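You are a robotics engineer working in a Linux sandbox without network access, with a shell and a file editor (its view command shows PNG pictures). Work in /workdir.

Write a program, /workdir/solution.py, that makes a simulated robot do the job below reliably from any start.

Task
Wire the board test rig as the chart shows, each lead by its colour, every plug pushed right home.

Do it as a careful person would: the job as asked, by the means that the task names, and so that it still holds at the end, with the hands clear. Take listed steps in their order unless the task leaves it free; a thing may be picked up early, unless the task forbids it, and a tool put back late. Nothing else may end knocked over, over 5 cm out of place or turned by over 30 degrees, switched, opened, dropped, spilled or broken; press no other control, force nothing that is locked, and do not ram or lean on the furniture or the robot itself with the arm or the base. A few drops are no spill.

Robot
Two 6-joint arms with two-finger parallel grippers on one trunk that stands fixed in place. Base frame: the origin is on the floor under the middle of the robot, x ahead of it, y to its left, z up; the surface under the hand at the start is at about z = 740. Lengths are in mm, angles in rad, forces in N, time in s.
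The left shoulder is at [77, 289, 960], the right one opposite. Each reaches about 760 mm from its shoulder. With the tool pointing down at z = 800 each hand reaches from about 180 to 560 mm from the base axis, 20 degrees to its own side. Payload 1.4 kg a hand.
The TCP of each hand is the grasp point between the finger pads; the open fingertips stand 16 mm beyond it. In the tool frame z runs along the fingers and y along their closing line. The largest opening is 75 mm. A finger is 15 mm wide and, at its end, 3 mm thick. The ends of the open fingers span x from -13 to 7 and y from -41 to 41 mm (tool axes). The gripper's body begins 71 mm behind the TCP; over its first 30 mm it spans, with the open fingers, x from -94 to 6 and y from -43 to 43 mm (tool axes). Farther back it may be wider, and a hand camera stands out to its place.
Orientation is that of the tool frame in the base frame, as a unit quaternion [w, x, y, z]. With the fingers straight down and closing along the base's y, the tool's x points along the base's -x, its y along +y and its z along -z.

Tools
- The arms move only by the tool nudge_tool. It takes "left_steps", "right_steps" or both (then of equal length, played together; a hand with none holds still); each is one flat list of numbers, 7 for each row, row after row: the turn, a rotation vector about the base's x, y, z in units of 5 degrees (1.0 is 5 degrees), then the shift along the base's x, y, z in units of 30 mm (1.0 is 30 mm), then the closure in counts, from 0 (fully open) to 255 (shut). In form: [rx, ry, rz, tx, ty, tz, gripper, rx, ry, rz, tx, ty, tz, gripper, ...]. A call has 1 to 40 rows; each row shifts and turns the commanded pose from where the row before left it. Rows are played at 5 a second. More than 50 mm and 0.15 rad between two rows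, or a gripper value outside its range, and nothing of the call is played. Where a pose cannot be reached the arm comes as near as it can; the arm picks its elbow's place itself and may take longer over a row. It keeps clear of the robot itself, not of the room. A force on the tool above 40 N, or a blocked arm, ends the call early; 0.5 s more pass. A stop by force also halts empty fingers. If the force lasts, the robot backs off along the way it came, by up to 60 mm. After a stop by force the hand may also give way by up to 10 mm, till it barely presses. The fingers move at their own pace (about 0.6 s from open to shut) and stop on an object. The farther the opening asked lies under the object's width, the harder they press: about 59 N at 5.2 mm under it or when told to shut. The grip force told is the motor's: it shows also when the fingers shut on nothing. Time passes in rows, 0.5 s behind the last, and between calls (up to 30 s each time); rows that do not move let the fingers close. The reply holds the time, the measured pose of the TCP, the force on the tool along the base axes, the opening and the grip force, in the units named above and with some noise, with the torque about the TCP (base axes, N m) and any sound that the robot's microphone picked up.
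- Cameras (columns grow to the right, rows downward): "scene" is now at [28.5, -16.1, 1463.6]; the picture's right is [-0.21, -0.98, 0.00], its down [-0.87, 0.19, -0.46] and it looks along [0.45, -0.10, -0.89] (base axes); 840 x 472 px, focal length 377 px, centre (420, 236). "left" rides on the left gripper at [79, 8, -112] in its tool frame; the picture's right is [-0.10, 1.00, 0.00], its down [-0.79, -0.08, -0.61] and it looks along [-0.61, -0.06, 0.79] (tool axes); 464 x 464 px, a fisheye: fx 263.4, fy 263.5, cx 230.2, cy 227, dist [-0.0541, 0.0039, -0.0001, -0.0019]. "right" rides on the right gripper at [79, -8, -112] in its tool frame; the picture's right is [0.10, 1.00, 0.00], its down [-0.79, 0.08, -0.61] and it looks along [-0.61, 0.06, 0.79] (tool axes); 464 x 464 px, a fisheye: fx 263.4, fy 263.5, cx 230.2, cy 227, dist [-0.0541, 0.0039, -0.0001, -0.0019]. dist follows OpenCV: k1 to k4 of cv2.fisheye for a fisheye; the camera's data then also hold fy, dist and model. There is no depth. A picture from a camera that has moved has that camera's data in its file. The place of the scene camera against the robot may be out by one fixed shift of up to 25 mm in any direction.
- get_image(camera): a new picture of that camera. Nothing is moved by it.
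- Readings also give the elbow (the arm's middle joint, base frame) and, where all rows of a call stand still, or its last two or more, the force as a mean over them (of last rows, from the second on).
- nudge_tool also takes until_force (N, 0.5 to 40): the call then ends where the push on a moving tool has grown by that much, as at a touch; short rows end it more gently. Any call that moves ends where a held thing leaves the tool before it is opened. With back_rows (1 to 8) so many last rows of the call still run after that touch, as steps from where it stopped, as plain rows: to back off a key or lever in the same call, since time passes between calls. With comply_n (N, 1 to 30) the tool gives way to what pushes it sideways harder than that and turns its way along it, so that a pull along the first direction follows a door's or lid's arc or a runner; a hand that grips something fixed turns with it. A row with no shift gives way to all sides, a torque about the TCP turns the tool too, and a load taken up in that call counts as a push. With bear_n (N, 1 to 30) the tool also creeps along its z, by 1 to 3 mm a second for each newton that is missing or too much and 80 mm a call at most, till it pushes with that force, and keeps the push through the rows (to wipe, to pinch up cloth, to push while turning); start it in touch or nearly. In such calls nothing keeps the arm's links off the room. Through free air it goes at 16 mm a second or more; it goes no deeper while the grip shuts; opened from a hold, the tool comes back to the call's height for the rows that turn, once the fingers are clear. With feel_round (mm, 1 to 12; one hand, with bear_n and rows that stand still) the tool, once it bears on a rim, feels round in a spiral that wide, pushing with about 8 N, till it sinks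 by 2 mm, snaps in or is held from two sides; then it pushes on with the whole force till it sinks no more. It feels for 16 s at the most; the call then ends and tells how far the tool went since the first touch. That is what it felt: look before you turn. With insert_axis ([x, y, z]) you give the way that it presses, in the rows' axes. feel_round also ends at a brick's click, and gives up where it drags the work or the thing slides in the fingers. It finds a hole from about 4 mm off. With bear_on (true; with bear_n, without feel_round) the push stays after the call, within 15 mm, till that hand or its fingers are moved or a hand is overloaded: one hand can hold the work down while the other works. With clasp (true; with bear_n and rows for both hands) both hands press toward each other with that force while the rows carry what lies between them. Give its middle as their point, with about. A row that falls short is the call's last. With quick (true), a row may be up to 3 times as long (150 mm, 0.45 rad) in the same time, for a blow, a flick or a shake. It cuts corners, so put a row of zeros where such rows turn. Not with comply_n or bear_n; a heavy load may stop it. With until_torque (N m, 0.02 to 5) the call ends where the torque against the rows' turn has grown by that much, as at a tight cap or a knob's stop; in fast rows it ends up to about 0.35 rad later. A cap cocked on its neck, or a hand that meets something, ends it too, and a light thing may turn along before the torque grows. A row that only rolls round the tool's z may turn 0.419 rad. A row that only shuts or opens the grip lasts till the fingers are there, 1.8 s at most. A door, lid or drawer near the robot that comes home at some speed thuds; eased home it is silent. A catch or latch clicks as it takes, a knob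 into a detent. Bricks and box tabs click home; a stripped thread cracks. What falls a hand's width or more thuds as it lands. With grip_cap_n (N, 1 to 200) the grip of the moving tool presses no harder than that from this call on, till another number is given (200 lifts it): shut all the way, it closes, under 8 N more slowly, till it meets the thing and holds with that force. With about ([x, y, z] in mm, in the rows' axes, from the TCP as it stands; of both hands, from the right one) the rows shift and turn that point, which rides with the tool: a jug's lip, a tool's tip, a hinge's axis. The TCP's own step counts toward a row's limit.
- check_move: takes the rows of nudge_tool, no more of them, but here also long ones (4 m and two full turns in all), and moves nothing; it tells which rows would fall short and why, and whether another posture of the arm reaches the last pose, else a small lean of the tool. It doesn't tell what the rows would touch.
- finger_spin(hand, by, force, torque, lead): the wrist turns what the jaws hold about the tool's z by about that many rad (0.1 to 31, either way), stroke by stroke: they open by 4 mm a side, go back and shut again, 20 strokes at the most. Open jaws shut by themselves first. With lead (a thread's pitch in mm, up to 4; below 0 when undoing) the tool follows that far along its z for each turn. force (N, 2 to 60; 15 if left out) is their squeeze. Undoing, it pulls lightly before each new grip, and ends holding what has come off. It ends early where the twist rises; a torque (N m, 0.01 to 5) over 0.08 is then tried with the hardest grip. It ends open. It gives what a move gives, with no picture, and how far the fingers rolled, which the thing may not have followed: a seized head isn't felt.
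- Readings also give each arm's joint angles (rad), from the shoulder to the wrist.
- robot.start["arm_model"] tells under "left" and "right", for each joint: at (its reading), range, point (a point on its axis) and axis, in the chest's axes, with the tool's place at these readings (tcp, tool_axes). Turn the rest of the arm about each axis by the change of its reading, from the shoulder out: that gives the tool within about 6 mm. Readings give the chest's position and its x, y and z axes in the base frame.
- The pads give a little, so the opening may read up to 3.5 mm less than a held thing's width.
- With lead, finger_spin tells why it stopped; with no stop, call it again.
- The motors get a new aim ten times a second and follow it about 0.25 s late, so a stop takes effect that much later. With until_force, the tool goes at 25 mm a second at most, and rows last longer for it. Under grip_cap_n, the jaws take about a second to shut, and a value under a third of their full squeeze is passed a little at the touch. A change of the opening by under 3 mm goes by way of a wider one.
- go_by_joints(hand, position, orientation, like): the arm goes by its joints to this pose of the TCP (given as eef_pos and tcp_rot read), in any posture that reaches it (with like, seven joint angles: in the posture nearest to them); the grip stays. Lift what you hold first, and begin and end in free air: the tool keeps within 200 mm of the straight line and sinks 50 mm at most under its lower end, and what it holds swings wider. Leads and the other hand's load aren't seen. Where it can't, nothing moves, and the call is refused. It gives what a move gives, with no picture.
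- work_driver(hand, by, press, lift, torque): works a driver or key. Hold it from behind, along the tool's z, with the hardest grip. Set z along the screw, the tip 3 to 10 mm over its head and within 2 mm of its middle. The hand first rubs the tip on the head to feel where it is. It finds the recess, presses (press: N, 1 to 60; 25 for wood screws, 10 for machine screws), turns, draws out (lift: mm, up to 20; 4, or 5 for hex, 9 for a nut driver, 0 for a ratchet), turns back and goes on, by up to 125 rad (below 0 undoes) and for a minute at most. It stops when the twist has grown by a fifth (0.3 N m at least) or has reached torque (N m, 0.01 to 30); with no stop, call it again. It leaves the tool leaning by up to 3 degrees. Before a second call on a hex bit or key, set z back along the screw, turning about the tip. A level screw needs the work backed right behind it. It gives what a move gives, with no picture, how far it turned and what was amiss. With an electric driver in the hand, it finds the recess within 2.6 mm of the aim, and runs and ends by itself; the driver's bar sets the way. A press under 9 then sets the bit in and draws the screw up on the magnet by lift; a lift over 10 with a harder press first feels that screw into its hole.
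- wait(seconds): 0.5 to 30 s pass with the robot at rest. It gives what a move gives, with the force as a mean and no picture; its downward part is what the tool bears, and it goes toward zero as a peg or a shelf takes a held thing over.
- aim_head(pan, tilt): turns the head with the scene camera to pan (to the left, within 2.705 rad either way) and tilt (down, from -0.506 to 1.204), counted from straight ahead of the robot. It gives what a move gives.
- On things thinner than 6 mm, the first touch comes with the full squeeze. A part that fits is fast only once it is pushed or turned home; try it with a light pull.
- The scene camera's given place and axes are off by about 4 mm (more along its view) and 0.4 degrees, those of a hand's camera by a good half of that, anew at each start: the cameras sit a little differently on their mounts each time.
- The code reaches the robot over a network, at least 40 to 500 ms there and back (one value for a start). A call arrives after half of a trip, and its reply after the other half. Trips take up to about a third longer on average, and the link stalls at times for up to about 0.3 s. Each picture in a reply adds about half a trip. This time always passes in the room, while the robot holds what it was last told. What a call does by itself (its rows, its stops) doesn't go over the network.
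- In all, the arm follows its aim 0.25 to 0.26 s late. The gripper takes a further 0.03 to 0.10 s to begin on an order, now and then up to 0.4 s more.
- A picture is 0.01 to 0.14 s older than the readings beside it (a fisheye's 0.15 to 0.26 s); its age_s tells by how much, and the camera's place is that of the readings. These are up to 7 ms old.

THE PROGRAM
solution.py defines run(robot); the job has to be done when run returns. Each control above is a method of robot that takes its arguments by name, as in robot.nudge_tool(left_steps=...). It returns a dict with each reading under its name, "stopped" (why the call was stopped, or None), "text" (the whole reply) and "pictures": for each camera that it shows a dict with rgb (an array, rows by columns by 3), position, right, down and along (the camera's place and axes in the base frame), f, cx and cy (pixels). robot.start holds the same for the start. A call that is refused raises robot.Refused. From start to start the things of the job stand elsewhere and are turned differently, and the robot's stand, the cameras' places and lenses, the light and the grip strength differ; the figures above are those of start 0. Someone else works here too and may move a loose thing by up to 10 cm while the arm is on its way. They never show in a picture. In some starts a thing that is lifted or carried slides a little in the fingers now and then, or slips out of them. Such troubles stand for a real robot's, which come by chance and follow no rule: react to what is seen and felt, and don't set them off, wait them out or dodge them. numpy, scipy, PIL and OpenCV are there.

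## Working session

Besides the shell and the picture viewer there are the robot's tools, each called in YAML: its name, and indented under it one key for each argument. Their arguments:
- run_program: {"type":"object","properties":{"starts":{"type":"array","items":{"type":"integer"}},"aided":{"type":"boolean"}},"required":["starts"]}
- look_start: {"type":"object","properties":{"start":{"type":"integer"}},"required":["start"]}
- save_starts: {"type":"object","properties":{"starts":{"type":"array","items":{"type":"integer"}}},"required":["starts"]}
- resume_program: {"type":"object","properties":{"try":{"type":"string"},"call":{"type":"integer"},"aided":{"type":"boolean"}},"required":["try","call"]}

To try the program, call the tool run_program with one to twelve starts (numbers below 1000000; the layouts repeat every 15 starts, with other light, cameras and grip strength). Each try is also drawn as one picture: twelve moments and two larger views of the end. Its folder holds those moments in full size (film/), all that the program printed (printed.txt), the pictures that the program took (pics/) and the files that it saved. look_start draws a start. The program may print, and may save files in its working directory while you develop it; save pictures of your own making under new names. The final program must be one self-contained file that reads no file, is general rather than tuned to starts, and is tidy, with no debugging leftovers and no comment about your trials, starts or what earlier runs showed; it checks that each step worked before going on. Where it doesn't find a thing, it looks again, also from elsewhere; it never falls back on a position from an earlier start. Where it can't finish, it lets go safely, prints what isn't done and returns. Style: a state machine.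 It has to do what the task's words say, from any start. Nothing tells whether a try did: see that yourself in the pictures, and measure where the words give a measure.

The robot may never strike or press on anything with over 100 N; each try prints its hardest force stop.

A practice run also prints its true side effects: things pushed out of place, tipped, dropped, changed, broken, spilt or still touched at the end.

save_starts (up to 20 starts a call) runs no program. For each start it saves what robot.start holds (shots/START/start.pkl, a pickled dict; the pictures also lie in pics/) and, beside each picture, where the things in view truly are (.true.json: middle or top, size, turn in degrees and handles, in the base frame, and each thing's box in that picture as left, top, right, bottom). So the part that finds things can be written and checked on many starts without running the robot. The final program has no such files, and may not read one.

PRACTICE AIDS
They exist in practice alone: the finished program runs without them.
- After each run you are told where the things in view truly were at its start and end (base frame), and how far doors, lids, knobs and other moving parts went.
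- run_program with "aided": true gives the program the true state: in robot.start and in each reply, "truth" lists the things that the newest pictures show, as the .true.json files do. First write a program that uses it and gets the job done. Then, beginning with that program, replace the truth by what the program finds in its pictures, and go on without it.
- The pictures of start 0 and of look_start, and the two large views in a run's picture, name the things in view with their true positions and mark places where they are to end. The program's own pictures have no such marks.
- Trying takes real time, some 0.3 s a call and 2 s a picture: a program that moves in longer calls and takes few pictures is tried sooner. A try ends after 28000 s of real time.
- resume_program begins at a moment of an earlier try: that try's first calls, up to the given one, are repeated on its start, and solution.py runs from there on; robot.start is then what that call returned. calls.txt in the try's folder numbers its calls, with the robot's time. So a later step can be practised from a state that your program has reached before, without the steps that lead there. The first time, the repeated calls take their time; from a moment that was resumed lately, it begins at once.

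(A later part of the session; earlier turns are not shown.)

```bash
cd /workdir; sed -n 1,420p src/f_job.py
```

```text
# ---------------------------------------------------------------- grasps

WIRING = {  # in the order of work, which keeps the loose ends from swinging under the leads that are in
    "red": ("supply 4 V", "meter IN"),
    "yellow": ("tester AUDIO", "speaker IN"),
    "blue": ("programmer PHONE", "tester DATA"),
    "black": ("tester POWER", "meter OUT"),
}
PITCH = np.radians(36)  # leans the gripper back, so that the fingers clear the panels
PADS = 17.0  # from the front of a plug's body back to where the pads grip it
SIDE_ROOM = 8.0  # between each open finger and the plug
HOVER = 7.0  # between the pin and the panel while it is aimed
PARKS = {"left": [(200, 400, 1000), (220, 350, 1000), (240, 300, 1000)], "right": [(200, -400, 1000)]}
Grasp = namedtuple("Grasp", "pitch twist roll pads", defaults=(PITCH, 0.0, 0.0, PADS))
Plan = namedtuple("Plan", "plug port arm grasp direct")
GRASPS = sorted((Grasp(*np.radians([pitch, twist + reverse, roll])) for pitch in (36, 43, 22, 5)
                 for twist in (0, -12, 12, -24, 24, -36, 36) for reverse in (0, 180) for roll in (0, -12, 12, -24, 24)),
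                key=lambda g: abs(g.pitch - PITCH) + np.arcsin(abs(np.sin(g.twist))) + 2 * abs(g.roll) + (g.twist > 2))


def grasp_pose(plug, grasp):
    """The tool's pose for this grasp, with the fingertips just above the plug's underside, and the opening."""
    shape = SHAPES[plug.kind]
    gap = shape.width / abs(np.cos(grasp.twist)) + 2 * SIDE_ROOM + 14 * abs(np.tan(grasp.twist))
    axes = heading(yaw_of(plug.pose), np.arcsin(plug.pose.R[2, 0])) @ heading(grasp.twist, 0, grasp.roll)
    pads = plug.pose(-grasp.pads * X)
    tool = Pose(axes @ heading(0, grasp.pitch) @ TOOL_DOWN, pads + axes @ [-8, 0, 12])
    lowest = tool(np.vstack(fingertips(gap)))[:, 2].min()
    return tool.shifted((pads[2] - shape.height / 2 + 0.8 - lowest) * Z), gap


def usual_hold(kind, pitch=PITCH, pads=PADS):
    """Where a plug lies in the tool's frame once the fingers have lined it up."""
    return grasp_pose(Plug(None, kind, ORIGIN), Grasp(pitch, pads=pads))[0].inv()


def clear_of(tool, gap, taken, margin=3.0):
    """Whether the gripper can come down to this pose without touching bench, boxes or the plugs in these ports."""
    skin = gripper_skin(gap)
    x, y, z = tool(skin).T
    if z[skin[:, 2] < -60].min() < margin:
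        return False
    for box in BOXES.values():
        if ((x > -margin) & (x < box.depth + margin) & (abs(y - box.y) < box.width / 2 + margin)
                & (z < box.height + margin)).any():
            return False
    for port in (PORTS[name] for name in taken):
        if ((x > -45) & (abs(y - port.y) < SHAPES[port.kind].width / 2 + 2) & (z < PORT_Z + 8)).any():
            return False
    return True


def pin_at(port, depth, attitude):
    """A plug's pose with the tip of its pin on the port's axis, that deep in."""
    return Pose(attitude, port_pose(port, depth).p - SHAPES[PORTS[port].kind].pin * attitude[:, 0])


def port_attitude(arm, port, hold):
    """The plug's axes, as little rolled and skewed as may be, with which the arm can put it in; None if it can't."""
    shape = SHAPES[PORTS[port].kind]
    for skew in (0, -4, 4):
        for roll in (0, -15, 15, -30, 30, -42, 42, -52, 52) if shape.round else (0,):
            attitude = heading(np.radians(skew), 0, np.radians(roll))
            home, before = (pin_at(port, depth, attitude) @ hold.inv() for depth in (shape.pin, -HOVER - 5))
            if (arm.reaches(home) and (abs(roll) < 20 or clear_of(home, shape.width, (), 2))
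                    and arm.may_go(home.shifted([20, 0, 80]), home, before)):
                return attitude
    return None


def upward(tool):
    """The way up along which the fingers come off what lies between them."""
    return unit(Z - tool.R[2, 1] * tool.R[:, 1])


def comes_down_to(arm, tool):
    return arm.reaches(tool) and arm.reaches(tool.shifted(40 * Z))


def plan_grasp(plug, port, arms, taken, pads):
    """The plainest grasp from which a hand can put the plug into its port, else one to move it with."""
    able, refusals = {}, Counter()
    for direct in (True, False):
        for grasp in GRASPS:
            faces_panels = np.cos(yaw_of(plug.pose) + grasp.twist) > 0.35
            if not faces_panels or direct and (grasp.pitch < PITCH or grasp.twist > 2 or abs(grasp.roll) > 0.3):
                continue
            grasp = grasp._replace(pads=pads)
            tool, gap = grasp_pose(plug, grasp)
            for arm in arms if clear_of(tool, gap, taken) else ():
                if direct and (arm, grasp.pitch) not in able:
                    able[arm, grasp.pitch] = port_attitude(arm, port, usual_hold(plug.kind, grasp.pitch)) is not None
                if (not direct or able[arm, grasp.pitch]) and refusals[arm, direct] < 8 and comes_down_to(arm, tool):
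                    if arm.may_go(tool.shifted([-6, 0, 85]), tool, tool.shifted(-5 * X)):
                        return Plan(plug, port, arm, grasp, direct)
                    refusals[arm, direct] += 1
    return None


def plug_parts(kind, pose):
    shape = SHAPES[kind]
    return [pose(part) for part in (shape.body, shape.relief, shape.stub)]


def in_row(first, last, count):
    """Steps for Arm.press that lead evenly from one advance and force to another."""
    return list(np.linspace(first, last, count + 1)[1:])


def best_aim(misses):
    """Where, sideways and up, the hole most likely is for a pin that has met the panel at these places."""
    places = np.mgrid[-4:4.1:0.5, -5:5.1:0.5].reshape(2, -1).T
    chance = np.exp(-0.5 * np.sum((places / [1.0, 1.5]) ** 2, 1))
    for miss in misses:
        chance *= 1 - 0.9 * np.exp(-(np.linalg.norm(places - miss, axis=1) / 1.5) ** 4)
    return places[chance.argmax()]


# ---------------------------------------------------------------- the job

TOUCH_FORCE, PUSH_FORCES = 7.5, (13.0, 17.0, 22.0)
CARRY_Z = 56.0  # takes a plug over those that are in
HOME = 3.0  # a plug that has snapped in is seen to stand off the panel by less than this
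ROUNDS_A_LEAD, MISSES_A_GRASP, REGRIPS_A_PORT = 14, 8, 3
PAD_PLACES = (PADS, PADS, PADS + 5, PADS - 5)  # tried in turn where a grasp fails


class Job:
    """The state machine.  Each state is a method that checks its own result and returns the next state."""

    def __init__(self, robot):
        self.robot = robot
        self.arms = [Arm(robot, hand) for hand in HANDS]
        self.rig = None
        self.wiring = dict(WIRING)
        self.taken = {}  # port: colour of the plug in it
        self.home = set()  # the taken ports whose plug is right home
        self.inspected = set()
        self.rounds, self.regrips, self.failed_grasps = Counter(), Counter(), Counter()
        self.colour = self.plan = None
        self.hold = None  # the held plug's pose in the tool's frame
        self.attitude, self.hover, self.misses, self.drift = None, None, [], np.zeros(2)

    def run(self):
        state, troubles = self.find_rig, 0
        while state:
            dbg("state", state.__name__, job=self)
            try:
                state = state()
            except (self.robot.Refused, np.linalg.LinAlgError) as trouble:
                troubles += 1
                print(f"Trouble in {state.__name__}: {trouble}")
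                state = None if troubles > 6 else self.lay_down if self.hold else self.next_lead
        missing = [f"{colour} lead in {port}" for colour, ports in self.wiring.items()
                   for port in ports if port not in self.home]
        print("Not done: " + ", ".join(missing) if missing else "All leads are plugged in and home.")

    # -- helpers

    @property
    def arm(self):
        return self.plan.arm

    @property
    def shape(self):
        return SHAPES[self.plan.plug.kind]

    @property
    def held(self):
        """The held plug's pose in the rig's frame."""
        return self.arm.pose @ self.hold

    @property
    def tip(self):
        """The tip of the held plug's pin, from the middle of its port."""
        return self.held(self.shape.pin * X) - port_pose(self.plan.port).p

    def open_ports(self, colour):
        return [port for port in self.wiring[colour] if port not in self.taken]

    def plugged_parts(self, but=None):
        return [part for port in self.taken if port != but for part in plug_parts(PORTS[port].kind, port_pose(port))]

    def nearer_first(self, point):
        return self.arms if self.rig(point)[1] > 0 else self.arms[::-1]

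    def look(self, arm=None):
        parts = self.plugged_parts()
        if self.hold:
            parts += plug_parts(self.plan.plug.kind, self.held)
        return (arm or self.arm).look(parts)

    def rise(self, arm):
        if self.rig and arm.pose.p[2] < 100:
            arm.go(arm.pose.shifted((120 - arm.pose.p[2]) * Z), stride=20)

    def park(self, but=None):
        for arm in self.arms:
            parks = [Pose(TOOL_DOWN, place) for place in PARKS[arm.hand]]
            park = next((park for park in parks if self.rig and arm.reaches(self.rig.inv() @ park)), parks[-1])
            if arm is not but and np.linalg.norm(arm.read.p - park.p) > 30:
                self.rise(arm)
                arm.set_gap(FULL_OPENING)
                if arm.move([park], stride=40):
                    arm.move([Pose(TOOL_DOWN, (arm.read.p + park.p) / 2 + [60, 0, 30]), park], stride=40)

    def head_view(self):
        view = View(self.robot.get_image(camera="scene")["pictures"]["scene"])
        return view, locate_rig(view)

    def view_from_above(self, arm, place, yaw=0.0):
        """Bring the open hand to where its camera overlooks this place on the bench."""
        for turned in (np.clip(yaw, -0.6, 0.6), 0, -0.6, 0.6):
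            for back, pitch in ((45, 22), (20, 30), (70, 30), (110, 36), (10, 10), (-15, 15)):
                axes = heading(turned, np.radians(pitch))
                pose = Pose(axes @ TOOL_DOWN, np.r_[place[:2] - back * unit(axes[:2, 0]), 120])
                if arm.reaches(pose):
                    self.park(but=arm)
                    self.rise(arm)
                    arm.set_gap(FULL_OPENING)
                    if arm.may_go(pose):
                        return not arm.go(pose, stride=40)
        return False

    def lying_plugs(self, view, near=None):
        view.hidden = view.hidden | view.cover(self.plugged_parts(), 2)
        ports = self.open_ports(self.colour)
        kinds = sorted({PORTS[port].kind for port in ports})
        plugs = find_plugs(view, self.colour, kinds, near, 180)[:len(ports)]
        dbg("plugs", self.colour, *[f"[{p.kind} {p.pose.p[:2].round()} {np.degrees(yaw_of(p.pose)):.0f} {p.score:.2f}]" for p in plugs], view=view, draw=[((SHAPES[p.kind].body,), p.pose) for p in plugs])
        return plugs

    def choose(self, plugs):
        """Match the plugs with the open ports, left with left, and plan for the first that can be grasped."""
        ports = sorted(self.open_ports(self.colour), key=lambda port: -PORTS[port].y)
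        if len(plugs) == 2:
            way = plugs[0].pose.R[:, 1] + plugs[1].pose.R[:, 1]
            plugs = sorted(plugs, key=lambda plug: -middle(plug) @ way)
        kinds, wanted = [plug.kind for plug in plugs], [PORTS[port].kind for port in ports]
        if kinds == wanted[::-1] != wanted or len(plugs) == 1 and kinds[0] != wanted[0]:
            ports = ports[::-1]

        def rank(pair):
            """An end waits if it has failed twice or would be carried over the other one."""
            port = pair[1]
            outward = np.sign(2 * PORTS[port].y - sum(PORTS[name].y for name in ports))
            room = min((outward * (PORTS[port].y - middle(plug)[1]) for plug in plugs if plug is not pair[0]), default=0)
            return self.failed_grasps[port] // 2, -min(room, 40), self.wiring[self.colour].index(port)

        plans = []
        for plug, port in sorted(zip(plugs, ports), key=rank):
            arms = self.nearer_first((middle(plug) + 2 * port_pose(port).p) / 3)
            pads = PAD_PLACES[self.failed_grasps[port] % len(PAD_PLACES)]
            plans.append(plan_grasp(plug._replace(kind=PORTS[port].kind), port, arms, self.taken, pads))
            if plans[-1] and plans[-1].direct:
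                return plans[-1]
        return next(filter(None, plans), None)

    def grips(self, kind):
        return -3.2 < self.arm.gap - SHAPES[kind].width < 0.3

    def fit_hold(self, view, spreads):
        """Fit the plug in the fingers anew, and search wider if it seems to have slid.  Gives the share that fits."""
        arm, kind, pose = self.arm, self.plan.plug.kind, view.pose
        view.pose, view.hidden = arm.mount, view.rim
        if self.colour == "black":
            view.hidden = view.rim | view.cover(fingertips(arm.gap), 1)
        fit = fit_plug(view, self.colour, kind, self.hold, variances(*spreads))
        wide = variances(0.01, 0.15, 0.02, 3, 0.4, 3)
        starts = [self.hold @ Pose(turn(pitch * Y), up * Z) for pitch in (0, -0.2, 0.2) for up in (0, -3, 3)]
        slid = max((fit_plug(view, self.colour, kind, self.hold, wide, start) for start in starts), key=lambda f: f.share)
        dbg("hold", ORIGIN.step_to(self.hold.inv() @ fit.pose) * [57, 57, 57, 1, 1, 1], fit.share, "wide", (ORIGIN.step_to(self.hold.inv() @ slid.pose) * [57, 57, 57, 1, 1, 1])[[1, 3, 5]], slid.share, view=view, draw=((self.shape.body, self.shape.relief), slid.pose if slid.share > max(0.5, fit.share + 0.15) else fit.pose))
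        if slid.share > max(0.5, fit.share + 0.15) and (self.colour != "black" or len(self.misses) == 2):
            fit = slid
        if fit.share > 0.4:
            self.hold = fit.pose
        view.pose = pose
        return fit.share

    def let_go(self):
        """Open the fingers a little and lift them off the plug."""
        arm = self.arm
        self.hold = None
        arm.grip(self.shape.width + 2 * SIDE_ROOM)
        clear = arm.pose.shifted(20 * upward(arm.pose) - 2 * X)
        arm.go(clear, clear.shifted([-5, 0, 30]), stride=10)

    def give_up_grasp(self):
        self.failed_grasps[self.plan.port] += 1
        self.let_go()
        return self.next_lead

    def judge_seat(self, arm, port, snapped):
        """Look at a port from just above it, and note whether it has its plug and whether that is home."""
        view = self.look(arm)
        self.home.discard(port)
        view.hidden = view.hidden | view.cover(self.plugged_parts(but=port), 1)
        out = standing_out(view, port, self.taken[port]) if view.registered else None
        if view.registered and ring_unevenness(view, port) < (0.13 if snapped or out is not None else 0.25):
            del self.taken[port]
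        elif snapped if out is None else out < HOME and (snapped or self.regrips[port]):
            self.home.add(port)
        return out

    # -- states

    def find_rig(self):
        self.park()
        pan, tilt = self.robot.start["head pan, tilt"]
        for aside, up in ((0, 0), (0.4, 0.1), (-0.4, 0.1), (0.9, 0.1), (-0.9, 0.1), (0, 0.3)):
            if aside or up:
                self.robot.aim_head(pan=pan + aside, tilt=tilt - up)
            self.rig = self.head_view()[1]
            if self.rig:
                for arm in self.arms:
                    arm.rig = self.rig
                return self.next_lead
        return self.finish

    def next_lead(self):
        for colour in self.wiring:
            if self.open_ports(colour) and self.rounds[colour] < ROUNDS_A_LEAD:
                self.colour = colour
                self.rounds[colour] += 1
                self.inspected.clear()
                return self.survey
        return self.inspect

    def survey(self):
        """Find the lead from the head, with the arms out of the way."""
        self.park()
        view, found = self.head_view()
        self.plan = self.choose(self.lying_plugs(view)) if found else None
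        return self.calibrate if self.plan else self.scan

    def scan(self):
        """Look for the lead with the hands, all round its port."""
        y = PORTS[self.open_ports(self.colour)[0]].y
        for place in np.array([(-60, y, 0), (-170, y, 0), (-90, y - 160, 0), (-90, y + 160, 0)], float):
            arm = next((arm for arm in self.nearer_first(place) if self.view_from_above(arm, place)), None)
            self.plan = self.choose(self.lying_plugs(self.look(arm))) if arm else None
            if self.plan:
                return self.calibrate
        return self.next_lead

    def calibrate(self):
        """Before a hand's first grasp, find its camera's place on it."""
        arm, y = self.arm, middle(self.plan.plug)[1]
        for place in ((-130, y), (-150, y - 30), (-110, y + 30), (-150, y + 50)):
            if not arm.calibrated and self.view_from_above(arm, np.array(place)):
                arm.calibrate()
        return self.sight

    def sight(self):
        """Find the plug again from the hand; it may have been moved meanwhile."""
        for _ in range(3):
            arm, before = self.arm, self.plan.plug
            if not self.view_from_above(arm, middle(before), yaw_of(before.pose)):
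                self.park(but=arm)
                arm.go(grasp_pose(before, self.plan.grasp)[0].shifted(60 * Z), stride=30)
            view = self.look()
            plan = self.choose(self.lying_plugs(view, middle(before))) if view.registered else None
            if plan is None:
                return self.scan_again()
            self.plan = plan
            if plan.arm is not arm and not plan.arm.calibrated:
                return self.calibrate
            if plan.arm is arm and np.linalg.norm(middle(plan.plug) - middle(before)) < 70:
                self.plan = plan._replace(plug=track_plug(view, plan.plug) or plan.plug)
                return self.straddle
        return self.next_lead

    def scan_again(self):
        self.rounds[self.colour] += 1
        return self.scan if self.rounds[self.colour] % 4 == 0 and self.rounds[self.colour] < ROUNDS_A_LEAD else self.next_lead

    def straddle(self):
        """Lower the open fingers to either side of the plug, following it in the pictures."""
        arm, plug, grasp = self.arm, self.plan.plug, self.plan.grasp
        dbg("plan", arm.hand, self.plan.port, np.degrees(grasp[:3]), grasp.pads, self.plan.direct)
        tool, gap = grasp_pose(plug, grasp)
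        arm.set_gap(gap)
        arm.go(tool.shifted([-6, 0, 85]), tool.shifted(24 * Z), stride=20)
        narrow = self.failed_grasps[self.plan.port] > 0
        for _ in range(4):
            plug = track_plug(self.look(), plug)
            if plug is None:
                return self.give_up_grasp()
            tool = grasp_pose(plug, grasp)[0]
            arm.creep(tool.shifted(16 * Z))
            self.look()
            if narrow:  # slide down the plug's sides, to keep off a lead that runs beside it
                arm.creep(tool.shifted((self.shape.height - 4.5) * Z))
                arm.grip(gap - 2 * SIDE_ROOM + 2.5)
                self.look()
            for _ in range(2):
                arm.creep(tool)
                plug = track_plug(self.look(), plug)
                if plug is None:
                    return self.give_up_grasp()
                tool = grasp_pose(plug, grasp)[0]
                along, aside, up = (arm.pose.p - tool.p) @ heading(yaw_of(plug.pose))
                dbg("down", along, aside, up, narrow)
                if abs(along) < 3 and abs(aside) < 4 and up < 1.8 or up > 5:
                    break
            self.plan = self.plan._replace(plug=plug)
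            if abs(along) < 3 and abs(aside) < 4 and up < (3.0 if narrow else 2.2):
                break
            narrow = up >= 2.2 and not narrow
            arm.set_gap(gap)
            arm.go(arm.pose.shifted(20 * Z), stride=10)
        else:
            return self.give_up_grasp()
        return self.grip

    def grip(self):
        """Shut the fingers; the opening tells which plug they hold."""
        arm, plug = self.arm, self.plan.plug
```

```bash
cd /workdir; sed -n 420,620p src/f_job.py; cat dev/harness.py
```

```text
        arm, plug = self.arm, self.plan.plug
        lying = arm.pose.inv() @ plug.pose
        arm.grip(0)
        dbg("gap", arm.gap)
        ports = [port for port in (self.plan.port, *self.open_ports(self.colour)) if self.grips(PORTS[port].kind)]
        if not ports:
            return self.give_up_grasp()
        self.plan = self.plan._replace(port=ports[0], plug=plug._replace(kind=PORTS[ports[0]].kind))
        along, across, pads = unit(lying.R[:, 0] * [1, 0, 1]), Y * np.sign(lying.R[1, 1]), self.plan.grasp.pads
        self.hold = Pose(np.stack([along, across, np.cross(along, across)], 1), lying(-pads * X) * [1, 0, 1] + pads * along)
        self.misses, self.drift = [], np.zeros(2)
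        self.fit_hold(self.look(), (0.01, 0.02, 0.03, 1.5, 0.5, 0.5))
        way = self.held.R[:, 0] * [1, 1, 0]
        drawn = arm.pose.shifted(14 * Z - 22 * way)  # out from under any lead that runs across the pin
        arm.go(drawn if way[0] > 0 and arm.reaches(drawn) and arm.may_go(drawn) else arm.pose.shifted(14 * Z), stride=8)
        if not self.grips(self.plan.plug.kind):
            return self.give_up_grasp()
        self.fit_hold(self.look(), (0.01, 0.02, 0.01, 0.5, 0.3, 0.5))
        return self.carry if self.plan.direct else self.lay_down

    def carry(self):
        """Take the plug, over those that are in already, to just before its port."""
        arm, port, start = self.arm, self.plan.port, self.held
        self.attitude = port_attitude(arm, port, self.hold)
        dbg("attitude", None if self.attitude is None else ypr(self.attitude @ TOOL_DOWN))
        for stand_off in (HOVER + 15, HOVER + 3) if self.attitude is not None else ():
            before = pin_at(port, -min(stand_off, 2 * HOVER), self.attitude)
            above = pin_at(port, -stand_off, self.attitude).shifted((CARRY_Z - PORT_Z) * Z)
            back, rolled = min(start.p[0], above.p[0]), heading(yaw_of(start)) @ self.attitude
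            for R, x in ((start.R, back), (rolled, back), (rolled, (back + above.p[0]) / 2), (rolled, above.p[0])):
                route = [pose @ self.hold.inv() for pose in (Pose(R, [x, start.p[1], CARRY_Z]), above, before)]
                if arm.may_go(*route):
                    arm.go(*route, stride=14)
                    return self.aim
        return self.lay_down

    def aim(self):
        """Line the pin up with the hole."""
        arm, port = self.arm, self.plan.port
        if not self.grips(self.plan.plug.kind):
            return self.give_up_grasp()
        self.fit_hold(self.look(), (0.01, 0.02, 0.01, 0.5, 0.3, 0.5))
        entered = pin_at(port, 4, self.attitude) @ self.hold.inv()
        if len(self.misses) >= MISSES_A_GRASP or not (clear_of(entered, arm.gap, (), 0) and arm.reaches(entered)):
            return self.lay_down
        wanted = np.r_[-HOVER, best_aim(self.misses) - self.drift]
        goal = pin_at(port, 0, self.attitude).shifted(wanted) @ self.hold.inv()
        for gain in (1, 0.8, 0.7, 0.7, 0.7):
            trouble = arm.creep(goal, gain)
            seen = self.look().registered
            off = self.tip - wanted
            if not self.grips(self.plan.plug.kind):
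                return self.give_up_grasp()
            if trouble or seen and np.abs(off[1:]).max() < 0.8 and abs(off[0]) < 2.5:
                break
        dbg("off", off, gain)
        if not seen or np.linalg.norm(off) > 6:
            self.misses += [np.full(2, 20.0)] * 3
            return self.carry
        self.hover = arm.aim = arm.aim.shifted(self.rig.R @ (off * [0, -0.6, -0.6]))
        return self.touch

    def touch(self):
        """Go forward and press lightly; the pin enters the hole or meets the panel beside it."""
        arm, way = self.arm, 1.5 - self.tip[0]
        arm.snapped = False
        steps = in_row((0, 0), (way, 0), 10) + in_row((way, 0), (way + 1.5, 3.5), 7)
        arm.press(self.hold(self.shape.pin * X), steps + in_row(steps[-1], (way + 1.5, TOUCH_FORCE), 6))
        self.look()
        tip = self.tip
        dbg("tip", tip, "aim", best_aim(self.misses))
        if not self.grips(self.plan.plug.kind):
            return self.give_up_grasp()
        if arm.snapped or tip[0] > 2 or tip[0] > 0.5 and np.linalg.norm(tip[1:]) < 1.3:
            return self.push
        return self.back_off

    def back_off(self):
        """After a miss, draw back, and allow for how the arm strayed on its way in."""
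        tip = self.tip
        self.drift += 0.6 * np.clip(tip[1:] - best_aim(self.misses), -3, 3)
        self.misses.append(tip[1:])
        self.arm.move([self.arm.aim, self.hover], stride=12)
        return self.aim

    def push(self):
        """Push harder and harder until the plug snaps in."""
        arm, tip, before = self.arm, self.hold(self.shape.pin * X), TOUCH_FORCE
        for force in PUSH_FORCES:
            if arm.snapped:
                break
            way = 0.7 * max(-self.held.p[0], 0)
            arm.aim = Pose(arm.aim.R, arm.read(tip) - arm.aim.R @ tip)
            arm.press(tip, in_row((0, before), (way, force), 7) + [(way, force)] * 2)
            before = force
            if arm.snapped:
                break
            self.fit_hold(self.look(), (0.01, 0.02, 0.01, 1.0, 0.3, 0.5))
            dbg("pushed", force, self.tip, arm.snapped)
            entered = self.tip[0] > 2.3 and np.linalg.norm(self.tip[1:]) < 1.4 + 0.1 * self.tip[0]
            if not (arm.snapped or entered or self.plan.port in self.taken):
                return self.back_off
        return self.release

    def release(self):
        """Let go of the plug in its port and see how it sits."""
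        arm, port = self.arm, self.plan.port
        out = -self.held.p[0]
        arm.move([arm.read], stride=20)
        self.taken[port] = self.colour
        self.let_go()
        seen = self.judge_seat(arm, port, arm.snapped)
        return self.after_seat(arm, port, out if seen is None else seen)

    def after_seat(self, arm, port, out):
        if port in self.home or port not in self.taken or self.regrips[port] >= REGRIPS_A_PORT:
            return self.next_lead
        self.regrips[port] += 1
        self.colour, kind = self.taken[port], PORTS[port].kind
        plug = Plug(self.colour, kind, port_pose(port, -np.clip(out, 0, SHAPES[kind].pin)))
        attitude = port_attitude(arm, port, usual_hold(kind, pads=PADS + 3))
        if attitude is None:
            return self.next_lead
        self.plan = Plan(plug._replace(pose=Pose(attitude, plug.pose.p)), port, arm, None, True)
        return self.regrip

    def regrip(self):
        """Take a plug that stands in its port farther back, to push it right home."""
        arm, plug = self.arm, self.plan.plug
        tool = plug.pose @ usual_hold(plug.kind, pads=PADS + 3).inv()
        arm.set_gap(self.shape.width + 2 * SIDE_ROOM)
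        arm.go(tool.shifted(24 * upward(tool) - 4 * X), stride=12)
        for up, back in ((16, 3), (0, 1), (0, 0)):
            self.look()
            arm.creep(tool.shifted(up * upward(tool) - back * X))
        self.look()
        self.hold = arm.pose.inv() @ plug.pose
        arm.grip(0)
        arm.snapped = False
        dbg("regrip gap", arm.gap)
        return self.push if self.grips(plug.kind) else self.release

    def lay_down(self):
        """Put the plug on the bench, turned towards its port, where a hand can take it for plugging."""
        arm, plug, port, start = self.arm, self.plan.plug, self.plan.port, self.held
        hold = usual_hold(plug.kind)
        pluggers = [other for other in self.arms if other.reaches(port_pose(port) @ hold.inv())] or self.arms
        y, turned = PORTS[port].y, yaw_of(start)
        spots = [(x, y + aside, yaw) for x in (-50, -80, -120, -170) for aside in (0, -30, 30, -70, 70, -130, 130)
                 for yaw in np.radians(np.arange(-120, 121, 30)) if abs(wrap(yaw - turned)) < 2.2
                 and all(abs(y + aside - PORTS[other].y) > 25 for other in self.taken)]
        spots.sort(key=lambda spot: np.hypot(spot[0] + 80, spot[1] - y) + 100 * abs(spot[2]))
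        raised = Pose(start.R, [min(start.p[0], -self.shape.pin - HOVER), start.p[1], CARRY_Z])
        goal, tries = Pose(start.R, [*raised.p[:2], self.shape.height / 2]), 0
        for lying in (self.shape.lying(*spot) for spot in spots):
            tool = lying @ self.hold.inv()
            if (tries < 25 and clear_of(tool, 2 * SIDE_ROOM + self.shape.width, self.taken) and comes_down_to(arm, tool)
                    and any(comes_down_to(other, lying @ hold.inv()) for other in pluggers)):
                if arm.may_go(raised @ self.hold.inv(), tool.shifted(50 * Z), tool, tool.shifted(-12 * X)):
                    goal = lying
                    break
                tries += 1
        dbg("lay", goal.p, np.degrees(yaw_of(goal)))
        arm.go(*(pose @ self.hold.inv() for pose in (raised, goal.shifted(50 * Z), goal.shifted(16 * Z))), stride=14)
        self.look()
        arm.creep(goal.shifted(Z) @ self.hold.inv())
        self.let_go()
        return self.next_lead

    def inspect(self):
        """At the end, look at each plug once more."""
        for port in sorted(set(self.taken) - self.inspected, key=lambda port: -PORTS[port].y):
            self.inspected.add(port)
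            hold = usual_hold(PORTS[port].kind)
            for arm in self.nearer_first(port_pose(port).p):
                if any(arm.reaches(Pose(turn(roll * X), port_pose(port).p) @ hold.inv()) for roll in (0, -0.5, 0.5)):
                    self.park(but=arm)
                attitude = port_attitude(arm, port, hold)
                if attitude is not None:
                    above = (Pose(attitude, port_pose(port).p) @ hold.inv()).shifted([-12, 0, 55])
                    arm.set_gap(FULL_OPENING / 2)
                    if arm.go(above.shifted(25 * Z), above, stride=35):
                        break
                    out = self.judge_seat(arm, port, port in self.home)
                    if port not in self.home:
                        return self.after_seat(arm, port, out or 0.0)
                    break
        return self.finish

    def finish(self):
        self.park()
        return None


def run(robot):
    Job(robot).run()


# ================================================================ development harness
import time, pickle as _pk, os as _os, sys as _sys, traceback as _tb
np.set_printoptions(precision=2, suppress=True, linewidth=220)
LIMIT=750
class Rec:
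    """Counts and records the calls."""
    def __init__(s, robot, n=0):
        s._r=robot; s.start=robot.start; s.Refused=robot.Refused; s.n=n; s.t=0; s.calls=[]; s.truth=None
    def __getattr__(s,name):
        if name.startswith('_'): raise AttributeError(name)
        def call(**kw):
            if s.n>LIMIT: raise SystemError('too many calls')
            r=getattr(s._r,name)(**kw); s.n+=1; s.t=r.get('time_s',s.t); s.truth=r.get('truth',s.truth)
            s.calls.append((s.n,name,kw,{k:v for k,v in r.items() if k not in('pictures','text')}))
            ex=[l for l in r.get('text','').split('\n') if l and not l.startswith(('left','right','chest','head','time','stop','pic','truth','hardest'))]
            if ex and name not in('get_image','check_move'): dbg('TEXT',str(ex)[:200])
            return r
        return call
_VIEWS={}; _REC=None; _LOG=None; _SUM=[]
_vinit=View.__init__
def _vi(self,p):
    _vinit(self,p); self.n=_REC.n if _REC else 0
View.__init__=_vi
def _keep(v,**more):
    d=_VIEWS.setdefault(v.n,dict(n=v.n,rgb=v.rgb.astype('u1'),told=(v.told.R,v.told.p),lens=(v.focal,v.centre,v.fisheye),R=v.pose.R,p=v.pose.p,draw=[],tag='',truth=_REC.truth,reg=True))
    d.update(more); return d
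_look=Arm.look
def _logged_look(self,*a,**k):
    g=self.pose; v=_look(self,*a,**k); t=self.pose
    _keep(v,hand=self.hand,tool=(t.R,t.p),gap=self.gap,reg=v.registered,share=v.share,like=v.likeness,read=(self.read.R,self.read.p),cmd=(self.command.R,self.command.p),aim=(self.aim.R,self.aim.p),joints=self.joints,hiding=a[0] if a else [])
    if not v.registered: dbg('UNREGISTERED',v.share,v.likeness)
    elif np.abs(g.p-t.p).max()>4: dbg('jump',t.p-g.p)
    return v
Arm.look=_logged_look
def ypr(R):
    e=Rotation.from_matrix(R@TOOL_DOWN).as_euler('ZYX',degrees=True); return e*[1,-1,1]
def _enc(o):
    if isinstance(o,Rec): return ('__rec',)
    if isinstance(o,Arm): return ('__arm',o.hand)
    if isinstance(o,View): return None
    if isinstance(o,(Pose,Chain)): return ('__obj',type(o).__name__,_enc(o.__dict__))
    if isinstance(o,tuple) and hasattr(o,'_fields'): return ('__nt',type(o).__name__,[_enc(x) for x in o])
    if isinstance(o,Counter): return o.copy()
    if isinstance(o,set): return set(o)
    if isinstance(o,np.ndarray): return o.copy()
    if isinstance(o,dict): return {k:_enc(v) for k,v in o.items()}
    if isinstance(o,list): return [_enc(v) for v in o]
    return o
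def _dec(o,arms):
    if isinstance(o,tuple) and o and isinstance(o[0],str):
        if o[0]=='__rec': return _REC
        if o[0]=='__arm': return arms[o[1]]
        if o[0]=='__obj': c=globals()[o[1]]; x=c.__new__(c); x.__dict__=_dec(o[2],arms); return x
        if o[0]=='__nt': return globals()[o[1]](*[_dec(x,arms) for x in o[2]])
    if isinstance(o,Counter): return o
    if isinstance(o,dict): return {k:_dec(v,arms) for k,v in o.items()}
    if isinstance(o,list): return [_dec(v,arms) for v in o]
    return o
_CKS={}
def dbg(*a,view=None,draw=None,job=None):
    if _LOG is None: return
    s=' '.join(f'{x:.2f}' if isinstance(x,(float,np.floating)) else str(x) for x in a).replace('np.float64','').replace('array','')
    _LOG.write(f'{_REC.n:4d} {_REC.t:5.0f} {s}\n'); _LOG.flush()
    if view is not None:
        d=_keep(view); d['tag']+=str(a[0])[:6]+' '
        for parts,pose in ([draw] if isinstance(draw,tuple) else draw or []):
            d['draw'].append(view.project(pose(outline(view,parts,pose)[0])))
    if job is not None:
        _CKS.setdefault(_REC.n,(a[1],_enc(job.__dict__),{m.hand:_enc(m.__dict__) for m in job.arms}))
def _save():
    _pk.dump(dict(views=list(_VIEWS.values()),calls=_REC.calls,start={k:v for k,v in _REC.start.items() if k!='pictures'}),open('log.pkl','wb'))
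    _pk.dump(_CKS,open('cks.pkl','wb'))
_run=run
def run(robot):
    global _REC,_LOG
    _LOG=open('dbg.txt','w'); t0=time.process_time()
    try:
        if 'CK' in globals():
            n,(state,jd,ad)=_pk.loads(CK); _REC=Rec(robot,n)
            arms={h:Arm.__new__(Arm) for h in HANDS}
            for h in HANDS: arms[h].__dict__=_dec(ad[h],arms)
            job=Job.__new__(Job); job.__dict__=_dec(jd,arms)
            Job.find_rig=lambda self: getattr(self,state)
            if 'experiment' in globals(): experiment(job)
            else: job.run()
        else:
            _REC=Rec(robot); _run(_REC)
    except Exception:
        dbg('CRASH',_tb.format_exc()); print(_tb.format_exc()[-400:])
    finally: dbg('cpu',time.process_time()-t0); _save()
```

```bash
cd /workdir; cat src/c_rig.py src/d_plugs.py
```

```text
# ---------------------------------------------------------------- the rig

Box = namedtuple("Box", "y width height depth colour")
Port = namedtuple("Port", "box y kind")

BOXES = {
    "supply": Box(271, 118.5, 84, 110, (175, 170, 155)),
    "meter": Box(143, 98.5, 74, 110, (25, 85, 135)),
    "programmer": Box(25, 98.5, 64, 100, (170, 55, 35)),
    "tester": Box(-138, 188.5, 64, 160, (42, 46, 43)),
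    "speaker": Box(-292, 81, 84, 90, (95, 95, 92)),
}
PORTS = {
    "supply 12 V": Port("supply", 299, "barrel"),
    "supply 4 V": Port("supply", 243, "barrel"),
    "meter IN": Port("meter", 168, "barrel"),
    "meter OUT": Port("meter", 118, "barrel"),
    "programmer PC": Port("programmer", 50, "usb-a"),
    "programmer PHONE": Port("programmer", 0, "usb-a"),
    "tester POWER": Port("tester", -69, "barrel"),
    "tester DATA": Port("tester", -115, "usb-c"),
    "tester MIC": Port("tester", -161, "jack"),
    "tester AUDIO": Port("tester", -207, "jack"),
    "speaker IN": Port("speaker", -292, "jack"),
}
HOLES = {"barrel": (6.3, 6.3), "jack": (4.3, 4.3), "usb-a": (12.8, 5.3), "usb-c": (9.2, 3.4)}
DISPLAYS = {"supply": (86.3, 55.9, 79.9, (25, 30, 25)), "meter": (72, 55.9, 69.8, (100, 112, 75))}
PORT_Z, RING_RADIUS, FOOT = 30.0, 10.5, 2.0
RING_COLOUR, MAT_COLOUR = np.array([135., 135, 130]), np.array([90., 110, 80])


def box_corners(box):
    return np.array([(x, box.y + s * box.width / 2, z)
                     for x in (0, box.depth) for s in (-1, 1) for z in (0, box.height)])


def port_pose(name, depth=0.0):
    return Pose(np.eye(3), [depth, PORTS[name].y, PORT_Z])


def rig_edges():
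    """Points on the rig's edges, with direction, outward side, colour step and spread in pixels."""
    rows = []

    def line(start, end, outward, inner, outer, spread):
        start, end = np.array(start, float), np.array(end, float)
        count = max(3, int(np.linalg.norm(end - start) / 6))
        for t in (np.arange(count) + 0.5) / count:
            rows.append([*(start + t * (end - start)), *unit(end - start), *outward, *(outer - inner), spread])

    for port in PORTS.values():
        for angle in np.radians(np.arange(45, 316, 15)):
            outward = np.sin(angle) * Y + np.cos(angle) * Z
            rows.append([*(port.y * Y + PORT_Z * Z + RING_RADIUS * outward), *np.cross(X, outward), *outward,
                         *(BOXES[port.box].colour - RING_COLOUR), 0.25])
        width, height = HOLES[port.kind]
        for angle in np.radians(np.arange(0, 360, 45 if width == height else 90)):
            outward = np.sin(angle) * Y + np.cos(angle) * Z
            rows.append([*(port.y * Y + PORT_Z * Z + outward * [0, width / 2, height / 2]), *np.cross(X, outward),
                         *outward, *RING_COLOUR, 0.3])
    for name, box in BOXES.items():
        colour, top = np.array(box.colour, float), box.height
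        left, right = box.y + box.width / 2, box.y - box.width / 2
        line((0, left - 5, FOOT), (0, right + 5, FOOT), -Z, colour, MAT_COLOUR, 0.7)
        if name != "supply":
            line((0, left - 5, top), (0, right + 5, top), Z, colour, 1.25 * colour, 1.2)
        for y, outward in ((left, Y), (right, -Y)):
            line((0, y, FOOT + 5), (0, y, top - 5), outward, colour, 0.45 * colour + 0.15 * MAT_COLOUR, 1.2)
        if name in DISPLAYS:
            width, low, high, screen = DISPLAYS[name]
            left, right, screen = box.y + width / 2, box.y - width / 2, np.array(screen, float)
            for z, outward in ((low, -Z), (high, Z)):
                line((0, left - 3, z), (0, right + 3, z), outward, screen, colour, 0.35)
            for y, outward in ((left, Y), (right, -Y)):
                line((0, y, low + 3), (0, y, high - 3), outward, screen, colour, 0.35)
    rows = np.array(rows)
    return rows[:, 0:3], rows[:, 3:6], rows[:, 6:9], rows[:, 9:12], rows[:, 12]


def rig_patches():
    """Points on the panels, on the tops and on the mat before them, with the tones they should show."""
    points, colours = [], []
    for y in np.arange(-360, 360, 6.0):
        for x in (-9, -18, -27):
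            points.append((x, y, 0))
            colours.append(MAT_COLOUR)
        for name, box in BOXES.items():
            if abs(y - box.y) > box.width / 2:
                continue
            width, low, high, screen = DISPLAYS.get(name, (0, 0, 0, None))
            for z in np.arange(FOOT + 2.5, box.height, 5):
                on_ring = any(np.hypot(y - p.y, z - PORT_Z) < RING_RADIUS for p in PORTS.values())
                on_screen = abs(y - box.y) < width / 2 and low < z < high
                points.append((0, y, z))
                colours.append(RING_COLOUR if on_ring else screen if on_screen else box.colour)
            for x in (8, 24, 40):
                points.append((x, y, box.height))
                colours.append(1.2 * np.array(box.colour))
    return np.array(points, float), tones(np.array(colours, float))


EDGES, PATCHES = rig_edges(), rig_patches()


def rig_likeness(view, pose, image):
    """Correlation between the rig's colours and the toned picture, seen from that pose."""
    pixels = view.project(PATCHES[0], pose)
    seen = view.sees(pixels)
    if seen.sum() < 120:
        return 0.0
    at = pixels[seen].round().astype(int)
    found, wanted = image[at[:, 1], at[:, 0]], PATCHES[1][seen]
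    found, wanted = found - found.mean(0), wanted - wanted.mean(0)
    return float((found * wanted).sum() / np.sqrt((found ** 2).sum() * (wanted ** 2).sum() + 1e-9))


def fit_rig_edges(view, guess, spread):
    """The camera pose at which the rig's edges lie on the picture's, its covariance, and the share that fits."""
    pose = view.pose
    prior = np.diag(1 / np.r_[spread, 0.3] ** 2)
    for reach in (7, 5, 3, 2, 2):
        seen = view.sees(view.project(EDGES[0], pose))
        if seen.sum() < 40:
            return pose, np.diag(spread ** 2), 0.0
        points, along, outward, steps, sigma = (column[seen] for column in EDGES)
        pixels = view.project(points, pose)
        normals = unit(view.project(points + 0.5 * along, pose) - pixels)[:, ::-1] * [1, -1]
        normals *= np.sign(((view.project(points + 0.5 * outward, pose) - pixels) * normals).sum(1))[:, None]
        offsets, strength = find_edges(view, view.smooth, pixels, normals, steps, reach)
        found = strength > 2
        slopes = [((view.project(points, pose.moved(1e-4 * e)) - pixels) * normals).sum(1) / 1e-4 for e in np.eye(6)]
        slopes = np.stack(slopes + [np.sign(steps.sum(1))], 1)  # the last unknown: bright sides bleed into dark ones
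        step, sigma, so_far = np.zeros(7), sigma + 0.04 * reach, np.r_[guess.step_to(pose), 0]
        for k in range(12):
            misfit = (slopes @ step - offsets) / sigma
            weights = found / (sigma * (1 + (misfit / max(1.7, 1.5 * reach * 0.8 ** k)) ** 2)) ** 2
            information = slopes.T @ (weights[:, None] * slopes) / 4 + prior
            step = np.linalg.solve(information, slopes.T @ (weights * offsets) / 4 - prior @ so_far)
        pose = pose.moved(step)
    sharp = sigma < 0.5
    share = (found & (np.abs(slopes @ step - offsets) < 0.7))[sharp].sum() / max(sharp.sum(), 40)
    return pose, np.linalg.inv(information)[:6, :6], share


def register(view, guess, spread):
    """Set the view's pose in the rig's frame from the panels.  Gives its covariance, or None if they aren't found."""
    spread = np.asarray(spread, float)
    image = cv2.GaussianBlur(tones(view.rgb), (0, 0), 1.5)
    for search in (spread[0] > 0.02, True):
        view.pose = guess
        if search:
            spread = np.maximum(spread, [0.025] * 3 + [4] * 3)
            view.pose = guess.moved(search_best(lambda s: rig_likeness(view, guess.moved(s), image), spread))
        pose, covariance, share = fit_rig_edges(view, guess, spread)
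        view.share, view.likeness = share, rig_likeness(view, pose, image)
        if share > 0.5 and (not search or view.likeness > 0.3):
            view.pose = pose
            return covariance
    view.pose = guess
    return None



def locate_rig(view):
    """The rig's pose in the base frame, from a picture of the head; sets the view's pose in the rig's frame."""
    image = cv2.GaussianBlur(tones(view.rgb), (0, 0), 1.0)
    red = cv2.morphologyEx((image[..., 1] > 0.55).astype(np.uint8), cv2.MORPH_OPEN, disc(3))
    _, _, stats, centres = cv2.connectedComponentsWithStats(red)
    programmer = BOXES["programmer"]

    def placed(spot, step):
        R = turn(step[0] * Z)
        return Pose(R, spot + step[1:] - R @ [30, programmer.y, programmer.height - 10])

    def likeness(spot, step):
        return rig_likeness(view, placed(spot, step).inv() @ view.told, image)

    view.pose, tried = view.told, []
    for spot in view.on_level(centres[1:][stats[1:, cv2.CC_STAT_AREA] > 150], BENCH_Z + programmer.height - 10):
        for yaw in np.radians(np.arange(-100, 101, 8)):
            tried.append((likeness(spot, np.array([yaw, 0, 0, 0])), yaw, spot))
    for _, yaw, spot in sorted(tried, key=lambda entry: -entry[0])[:3]:
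        first = np.array([yaw, 0, 0, 0])
        step = first + search_best(lambda s: likeness(spot, first + s), [0.08, 15, 15, 8], rounds=10)
        view.pose = guess = placed(spot, step).inv() @ view.told
        pose, _, view.share = fit_rig_edges(view, guess, np.array([0.007, 0.007, 0.02, 12, 12, 12]))
        view.likeness = rig_likeness(view, pose, image)
        if view.share > 0.3 and view.likeness > 0.5:
            view.pose, rig = pose, view.told @ pose.inv()
            return Pose(turn(np.arctan2(rig.R[1, 0], rig.R[0, 0]) * Z), [*rig.p[:2], BENCH_Z])
    return None


# ---------------------------------------------------------------- the plugs

class Shape:
    """A plug's shape.  Its frame has x along the pin and the origin in the front face of the body."""

    def __init__(self, pin, length, width, height):
        self.pin, self.length, self.width, self.height = pin, length, width, height
        self.round = width == height
        self.body = self.solid(0, -length, width, height)
        self.relief = np.vstack([circle(-length, 3.75), circle(-length - 10, 2.3)])
        self.stub = np.vstack([circle(-length - 10, 2), circle(-length - 18, 2)])
        self.halo = self.solid(3, -length - 7, width + 7, height + 7)
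        self.tip = Pose(np.eye(3), pin * X)

    def solid(self, front, back, width, height):
        if self.round:
            return np.vstack([circle(front, width / 2 - 1), circle(front - 1, width / 2),
                              circle(back + 1, width / 2), circle(back, width / 2 - 1)])
        corners = np.array([(x, y * width / 2, z * height / 2) for x in (front, back) for y in (-1, 1) for z in (-1, 1)])
        inward = -0.7 * np.sign(corners - corners.mean(0))
        return np.vstack([corners + inward * (1 - axis) for axis in np.eye(3)])

    def lying(self, x, y, yaw):
        """The pose on the bench with the middle of the body at this place."""
        R = turn(yaw * Z)
        return Pose(R, np.array([x, y, self.height / 2]) + R[:, 0] * self.length / 2)


def circle(x, radius):
    angles = np.radians(np.arange(0, 360, 15))
    return np.stack([np.full(len(angles), x), radius * np.cos(angles), radius * np.sin(angles)], 1)


SHAPES = {"barrel": Shape(10, 28, 12, 12), "jack": Shape(12, 30, 11, 11),
          "usb-a": Shape(9, 28, 18, 9), "usb-c": Shape(6, 28, 14, 9)}
HUES = {"red": ((1.0, 0.25), 0.25, 0.5), "yellow": ((-0.25, -1.0), 0.12, 0.4), "blue": ((-1.0, 0.8), 0.12, 0.35)}
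CONTRASTS = {"red": (1, -1, 0), "yellow": (0.5, 0.5, -1), "blue": (-1, 0, 1), "black": (0.3, -1.4, 0.1)}
Plug = namedtuple("Plug", "colour kind pose score covariance", defaults=(1.0, variances(0.02, 0.05, 0.1, 3, 3, 0.8)))


def mat_colour(view):
    x, y = np.mgrid[-260:-8:6.0, -400:400:6.0]
    pixels = view.project(np.stack([x, y, 0 * x], -1).reshape(-1, 3))
    colours = view.sample(view.smooth, pixels[view.sees(pixels)]) if view.sees(pixels).any() else np.zeros((0, 3))
    green = colours[(colours[:, 1] > 1.03 * colours[:, 0]) & (colours[:, 1] > 1.03 * colours[:, 2])]
    return np.median(green, axis=0) if len(green) > 20 else MAT_COLOUR


def colour_maps(view):
    """How far each pixel shows the mat or a lead of each colour, from 0 to 1."""
    rgb = view.smooth * (MAT_COLOUR / mat_colour(view)).astype(np.float32)
    hue = (tones(rgb) - tones(MAT_COLOUR))[..., 1:]
    maps = {name: np.clip((hue @ np.float32(way) - low) / span, 0, 1) for name, (way, low, span) in HUES.items()}
    maps["yellow"] *= 1 - maps["red"]
    around = cv2.morphologyEx(rgb[..., 1], cv2.MORPH_CLOSE, disc(6 if view.fisheye is None else 24))
    dark = np.clip((0.8 - rgb[..., 1] / np.maximum(around, 30)) / 0.3, 0, 1)
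    if view.fisheye is not None:  # from near, a shadow is as dark as a plug, but it stays green
        dark *= np.clip((cv2.GaussianBlur(hue.mean(-1), (0, 0), 1) - 0.03) / 0.07, 0, 1)
    maps["black"] = dark * (1 - np.maximum.reduce(list(maps.values())))
    maps["mat"] = np.float32((np.linalg.norm(hue, axis=-1) < 0.14) & (rgb[..., 1] > 40))
    return maps


def contrast_map(view, colour):
    """An image that falls off at the outline of a plug of that colour."""
    if colour == "black":
        return np.log(view.smooth + 10) @ np.float32(CONTRASTS[colour]) * 80
    return view.smooth @ np.float32(CONTRASTS[colour])


def plug_likeness(view, image, shape, pose):
    """The colour within the plug's outline less that around it; image holds the colour and what can be seen."""
    parts = (shape.halo, shape.stub, shape.relief, shape.body)
    pixels = np.split(view.project(pose(np.vstack(parts))), np.cumsum([len(part) for part in parts[:-1]]))
    both = np.vstack(pixels[:2])
    corner, zoom = both.min(0), 63 / np.ptp(both, axis=0).max()
    labels = np.zeros((64, 64), np.uint8)
    for label, part in zip((1, 2, 2, 3), pixels):
        cv2.fillConvexPoly(labels, cv2.convexHull(((part - corner) * zoom * 16).astype(np.int32)), label, shift=4)
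    patch = cv2.warpAffine(image, np.c_[zoom * np.eye(2), -zoom * corner], (64, 64))
    labels, seen = labels.ravel(), patch[..., 1].ravel()
    area = np.bincount(labels, minlength=4) + 1e-6
    visible = np.bincount(labels, seen, 4)
    mean = np.bincount(labels, patch[..., 0].ravel() * seen, 4) / np.maximum(visible, 0.7 * area)
    return 0.7 * mean[3] + 0.3 * mean[2] - mean[1]


def settle_plug(likeness, spot):
    """Climb from this place and yaw to the nearest best."""
    best = likeness(spot)
    for size in (1, 0.5, 0.25):
        for _ in range(5):
            c, s = np.cos(spot[2]), np.sin(spot[2])
            steps = size * np.array([[4 * c, 4 * s, 0], [-2 * s, 2 * c, 0], [0, 0, 0.15]])
            score, step = max(((likeness(spot + step), step) for step in (*steps, *-steps)), key=lambda e: e[0])
            if score <= best:
                break
            best, spot = score, spot + step
    return best, spot


def find_plugs(view, colour, kinds, near=None, within=150):
    """The plugs of that colour that lie before the panels, the clearest first."""
    maps = colour_maps(view)
    free = ~view.hidden & ~view.cover([box_corners(box) for box in BOXES.values()], 1)
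    image = np.dstack([maps[colour], free]).astype(np.float32)
    x, y = np.mgrid[-420:0:2.0, -420:440:2.0]
    pixels = view.project(np.stack([x, y, 5 + 0 * x], -1))
    usable = view.sees(pixels) & (np.hypot(x - view.pose.p[0], y - view.pose.p[1]) < 3.2 * view.pose.p[2])
    if near is not None:
        usable &= np.hypot(x - near[0], y - near[1]) < within
    mat, seen = (cv2.blur(view.sample(layer * image[..., 1], pixels), (31, 31)) for layer in (maps["mat"], 1))
    plan = view.sample(maps[colour] * free, pixels) * usable
    plan = cv2.GaussianBlur(plan, (0, 0), 2) - cv2.GaussianBlur(plan, (0, 0), 8)
    peaks = np.argwhere((plan == ndimage.maximum_filter(plan, 9)) & (plan > 0.2) & (mat > 0.4 * seen))
    plugs = []
    for row, column in sorted(peaks, key=lambda peak: -plan[tuple(peak)])[:10]:
        place = np.array([x[row, column], y[row, column]])
        for kind in kinds:
            shape = SHAPES[kind]

            def likeness(spot):
                return plug_likeness(view, image, shape, shape.lying(*spot))

            spots = [np.r_[place + shift * np.array([np.cos(yaw), np.sin(yaw)]), yaw]
                     for yaw in np.radians(np.arange(0, 360, 22.5)) for shift in (-5, 5)]
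            spots.sort(key=lambda spot: -likeness(spot))
            settled = [settle_plug(likeness, spot) for spot in spots[:2]]
            x0, y0, yaw = max(settled, key=lambda e: e[0])[1]
            settled.append(settle_plug(likeness, np.array([x0 - 4 * np.cos(yaw), y0 - 4 * np.sin(yaw), yaw + np.pi])))
            score, spot = max(settled, key=lambda e: e[0])
            if score > (0.42 if view.fisheye is None else 0.55):
                plugs.append(Plug(colour, kind, shape.lying(*spot), score))
    kept = []
    for plug in sorted(plugs, key=lambda plug: -plug.score):
        places = [other.pose.inv()(middle(plug)) for other in kept]
        if not any(-70 < along < 15 and abs(aside) < 10 for along, aside, _ in places):
            kept.append(plug)
    return kept


def middle(plug):
    return plug.pose(-SHAPES[plug.kind].length / 2 * X)


def fit_plug(view, colour, kind, guess, covariance, start=None, reaches=(4, 3, 2, 2)):
    shape = SHAPES[kind]
    return fit_outline(view, contrast_map(view, colour), (shape.body, shape.relief, shape.stub), guess, covariance,
                       lambda points: points[:, 0] > -shape.length - 9, start, reaches)


def track_plug(view, plug):
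    """The lying plug with its pose fitted to one more picture; None if it isn't there any more."""
    unsure = plug.covariance + variances(0.003, 0.003, 0.02, 0.5, 0.8, 0.5)
    fit = fit_plug(view, plug.colour, plug.kind, plug.pose, unsure, reaches=(6, 4, 3, 2, 2))
    for found in find_plugs(view, plug.colour, [plug.kind], middle(plug), 22)[:1] if fit.share < 0.75 else ():
        other = fit_plug(view, plug.colour, plug.kind, found.pose, found.covariance)
        if other.share > fit.share + 0.2 and found.pose.R[:, 0] @ plug.pose.R[:, 0] > 0.85:
            fit = other
    dbg("track", fit.pose.p, ypr(fit.pose.R @ TOOL_DOWN), "share", fit.share, view=view, draw=((SHAPES[plug.kind].body, SHAPES[plug.kind].relief), fit.pose))
    return plug._replace(pose=fit.pose, covariance=fit.covariance) if fit.share > 0.35 else None


def ring_unevenness(view, port):
    """How much the lower part of the port's ring, which a plug would hide from above, differs from the upper."""
    _, aside, up = view.pose.p - port_pose(port).p
    facing = Pose(turn(np.arctan2(-aside, up) * X), port_pose(port).p)
    spots = facing([[0, y, z] for y, z in ((-2, -6), (2, -6), (0, -7), (-5, 7), (5, 7), (0, 8.5))])
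    shown = tones(view.sample(view.smooth, view.project(spots)))
    dbg("ring", port, np.linalg.norm(shown[:3].mean(0) - shown[3:].mean(0)))
    return np.linalg.norm(shown[:3].mean(0) - shown[3:].mean(0))


def standing_out(view, port, colour):
    """How far the body of the plug in this port stands off the panel; None if its outline isn't clear."""
    kind = PORTS[port].kind
    fits = [fit_plug(view, colour, kind, port_pose(port, -out), variances(0.02, 0.03, 0.03, 4, 0.3, 0.15))
            for out in np.arange(0, SHAPES[kind].pin, 3)]
    fit = max(fits, key=lambda fit: fit.share)
    dbg("seat", port, fit.pose.p - port_pose(port).p, "share", fit.share, view=view, draw=((SHAPES[kind].body, SHAPES[kind].relief), fit.pose))
    return -fit.pose.p[0] if fit.share > 0.5 else None
```

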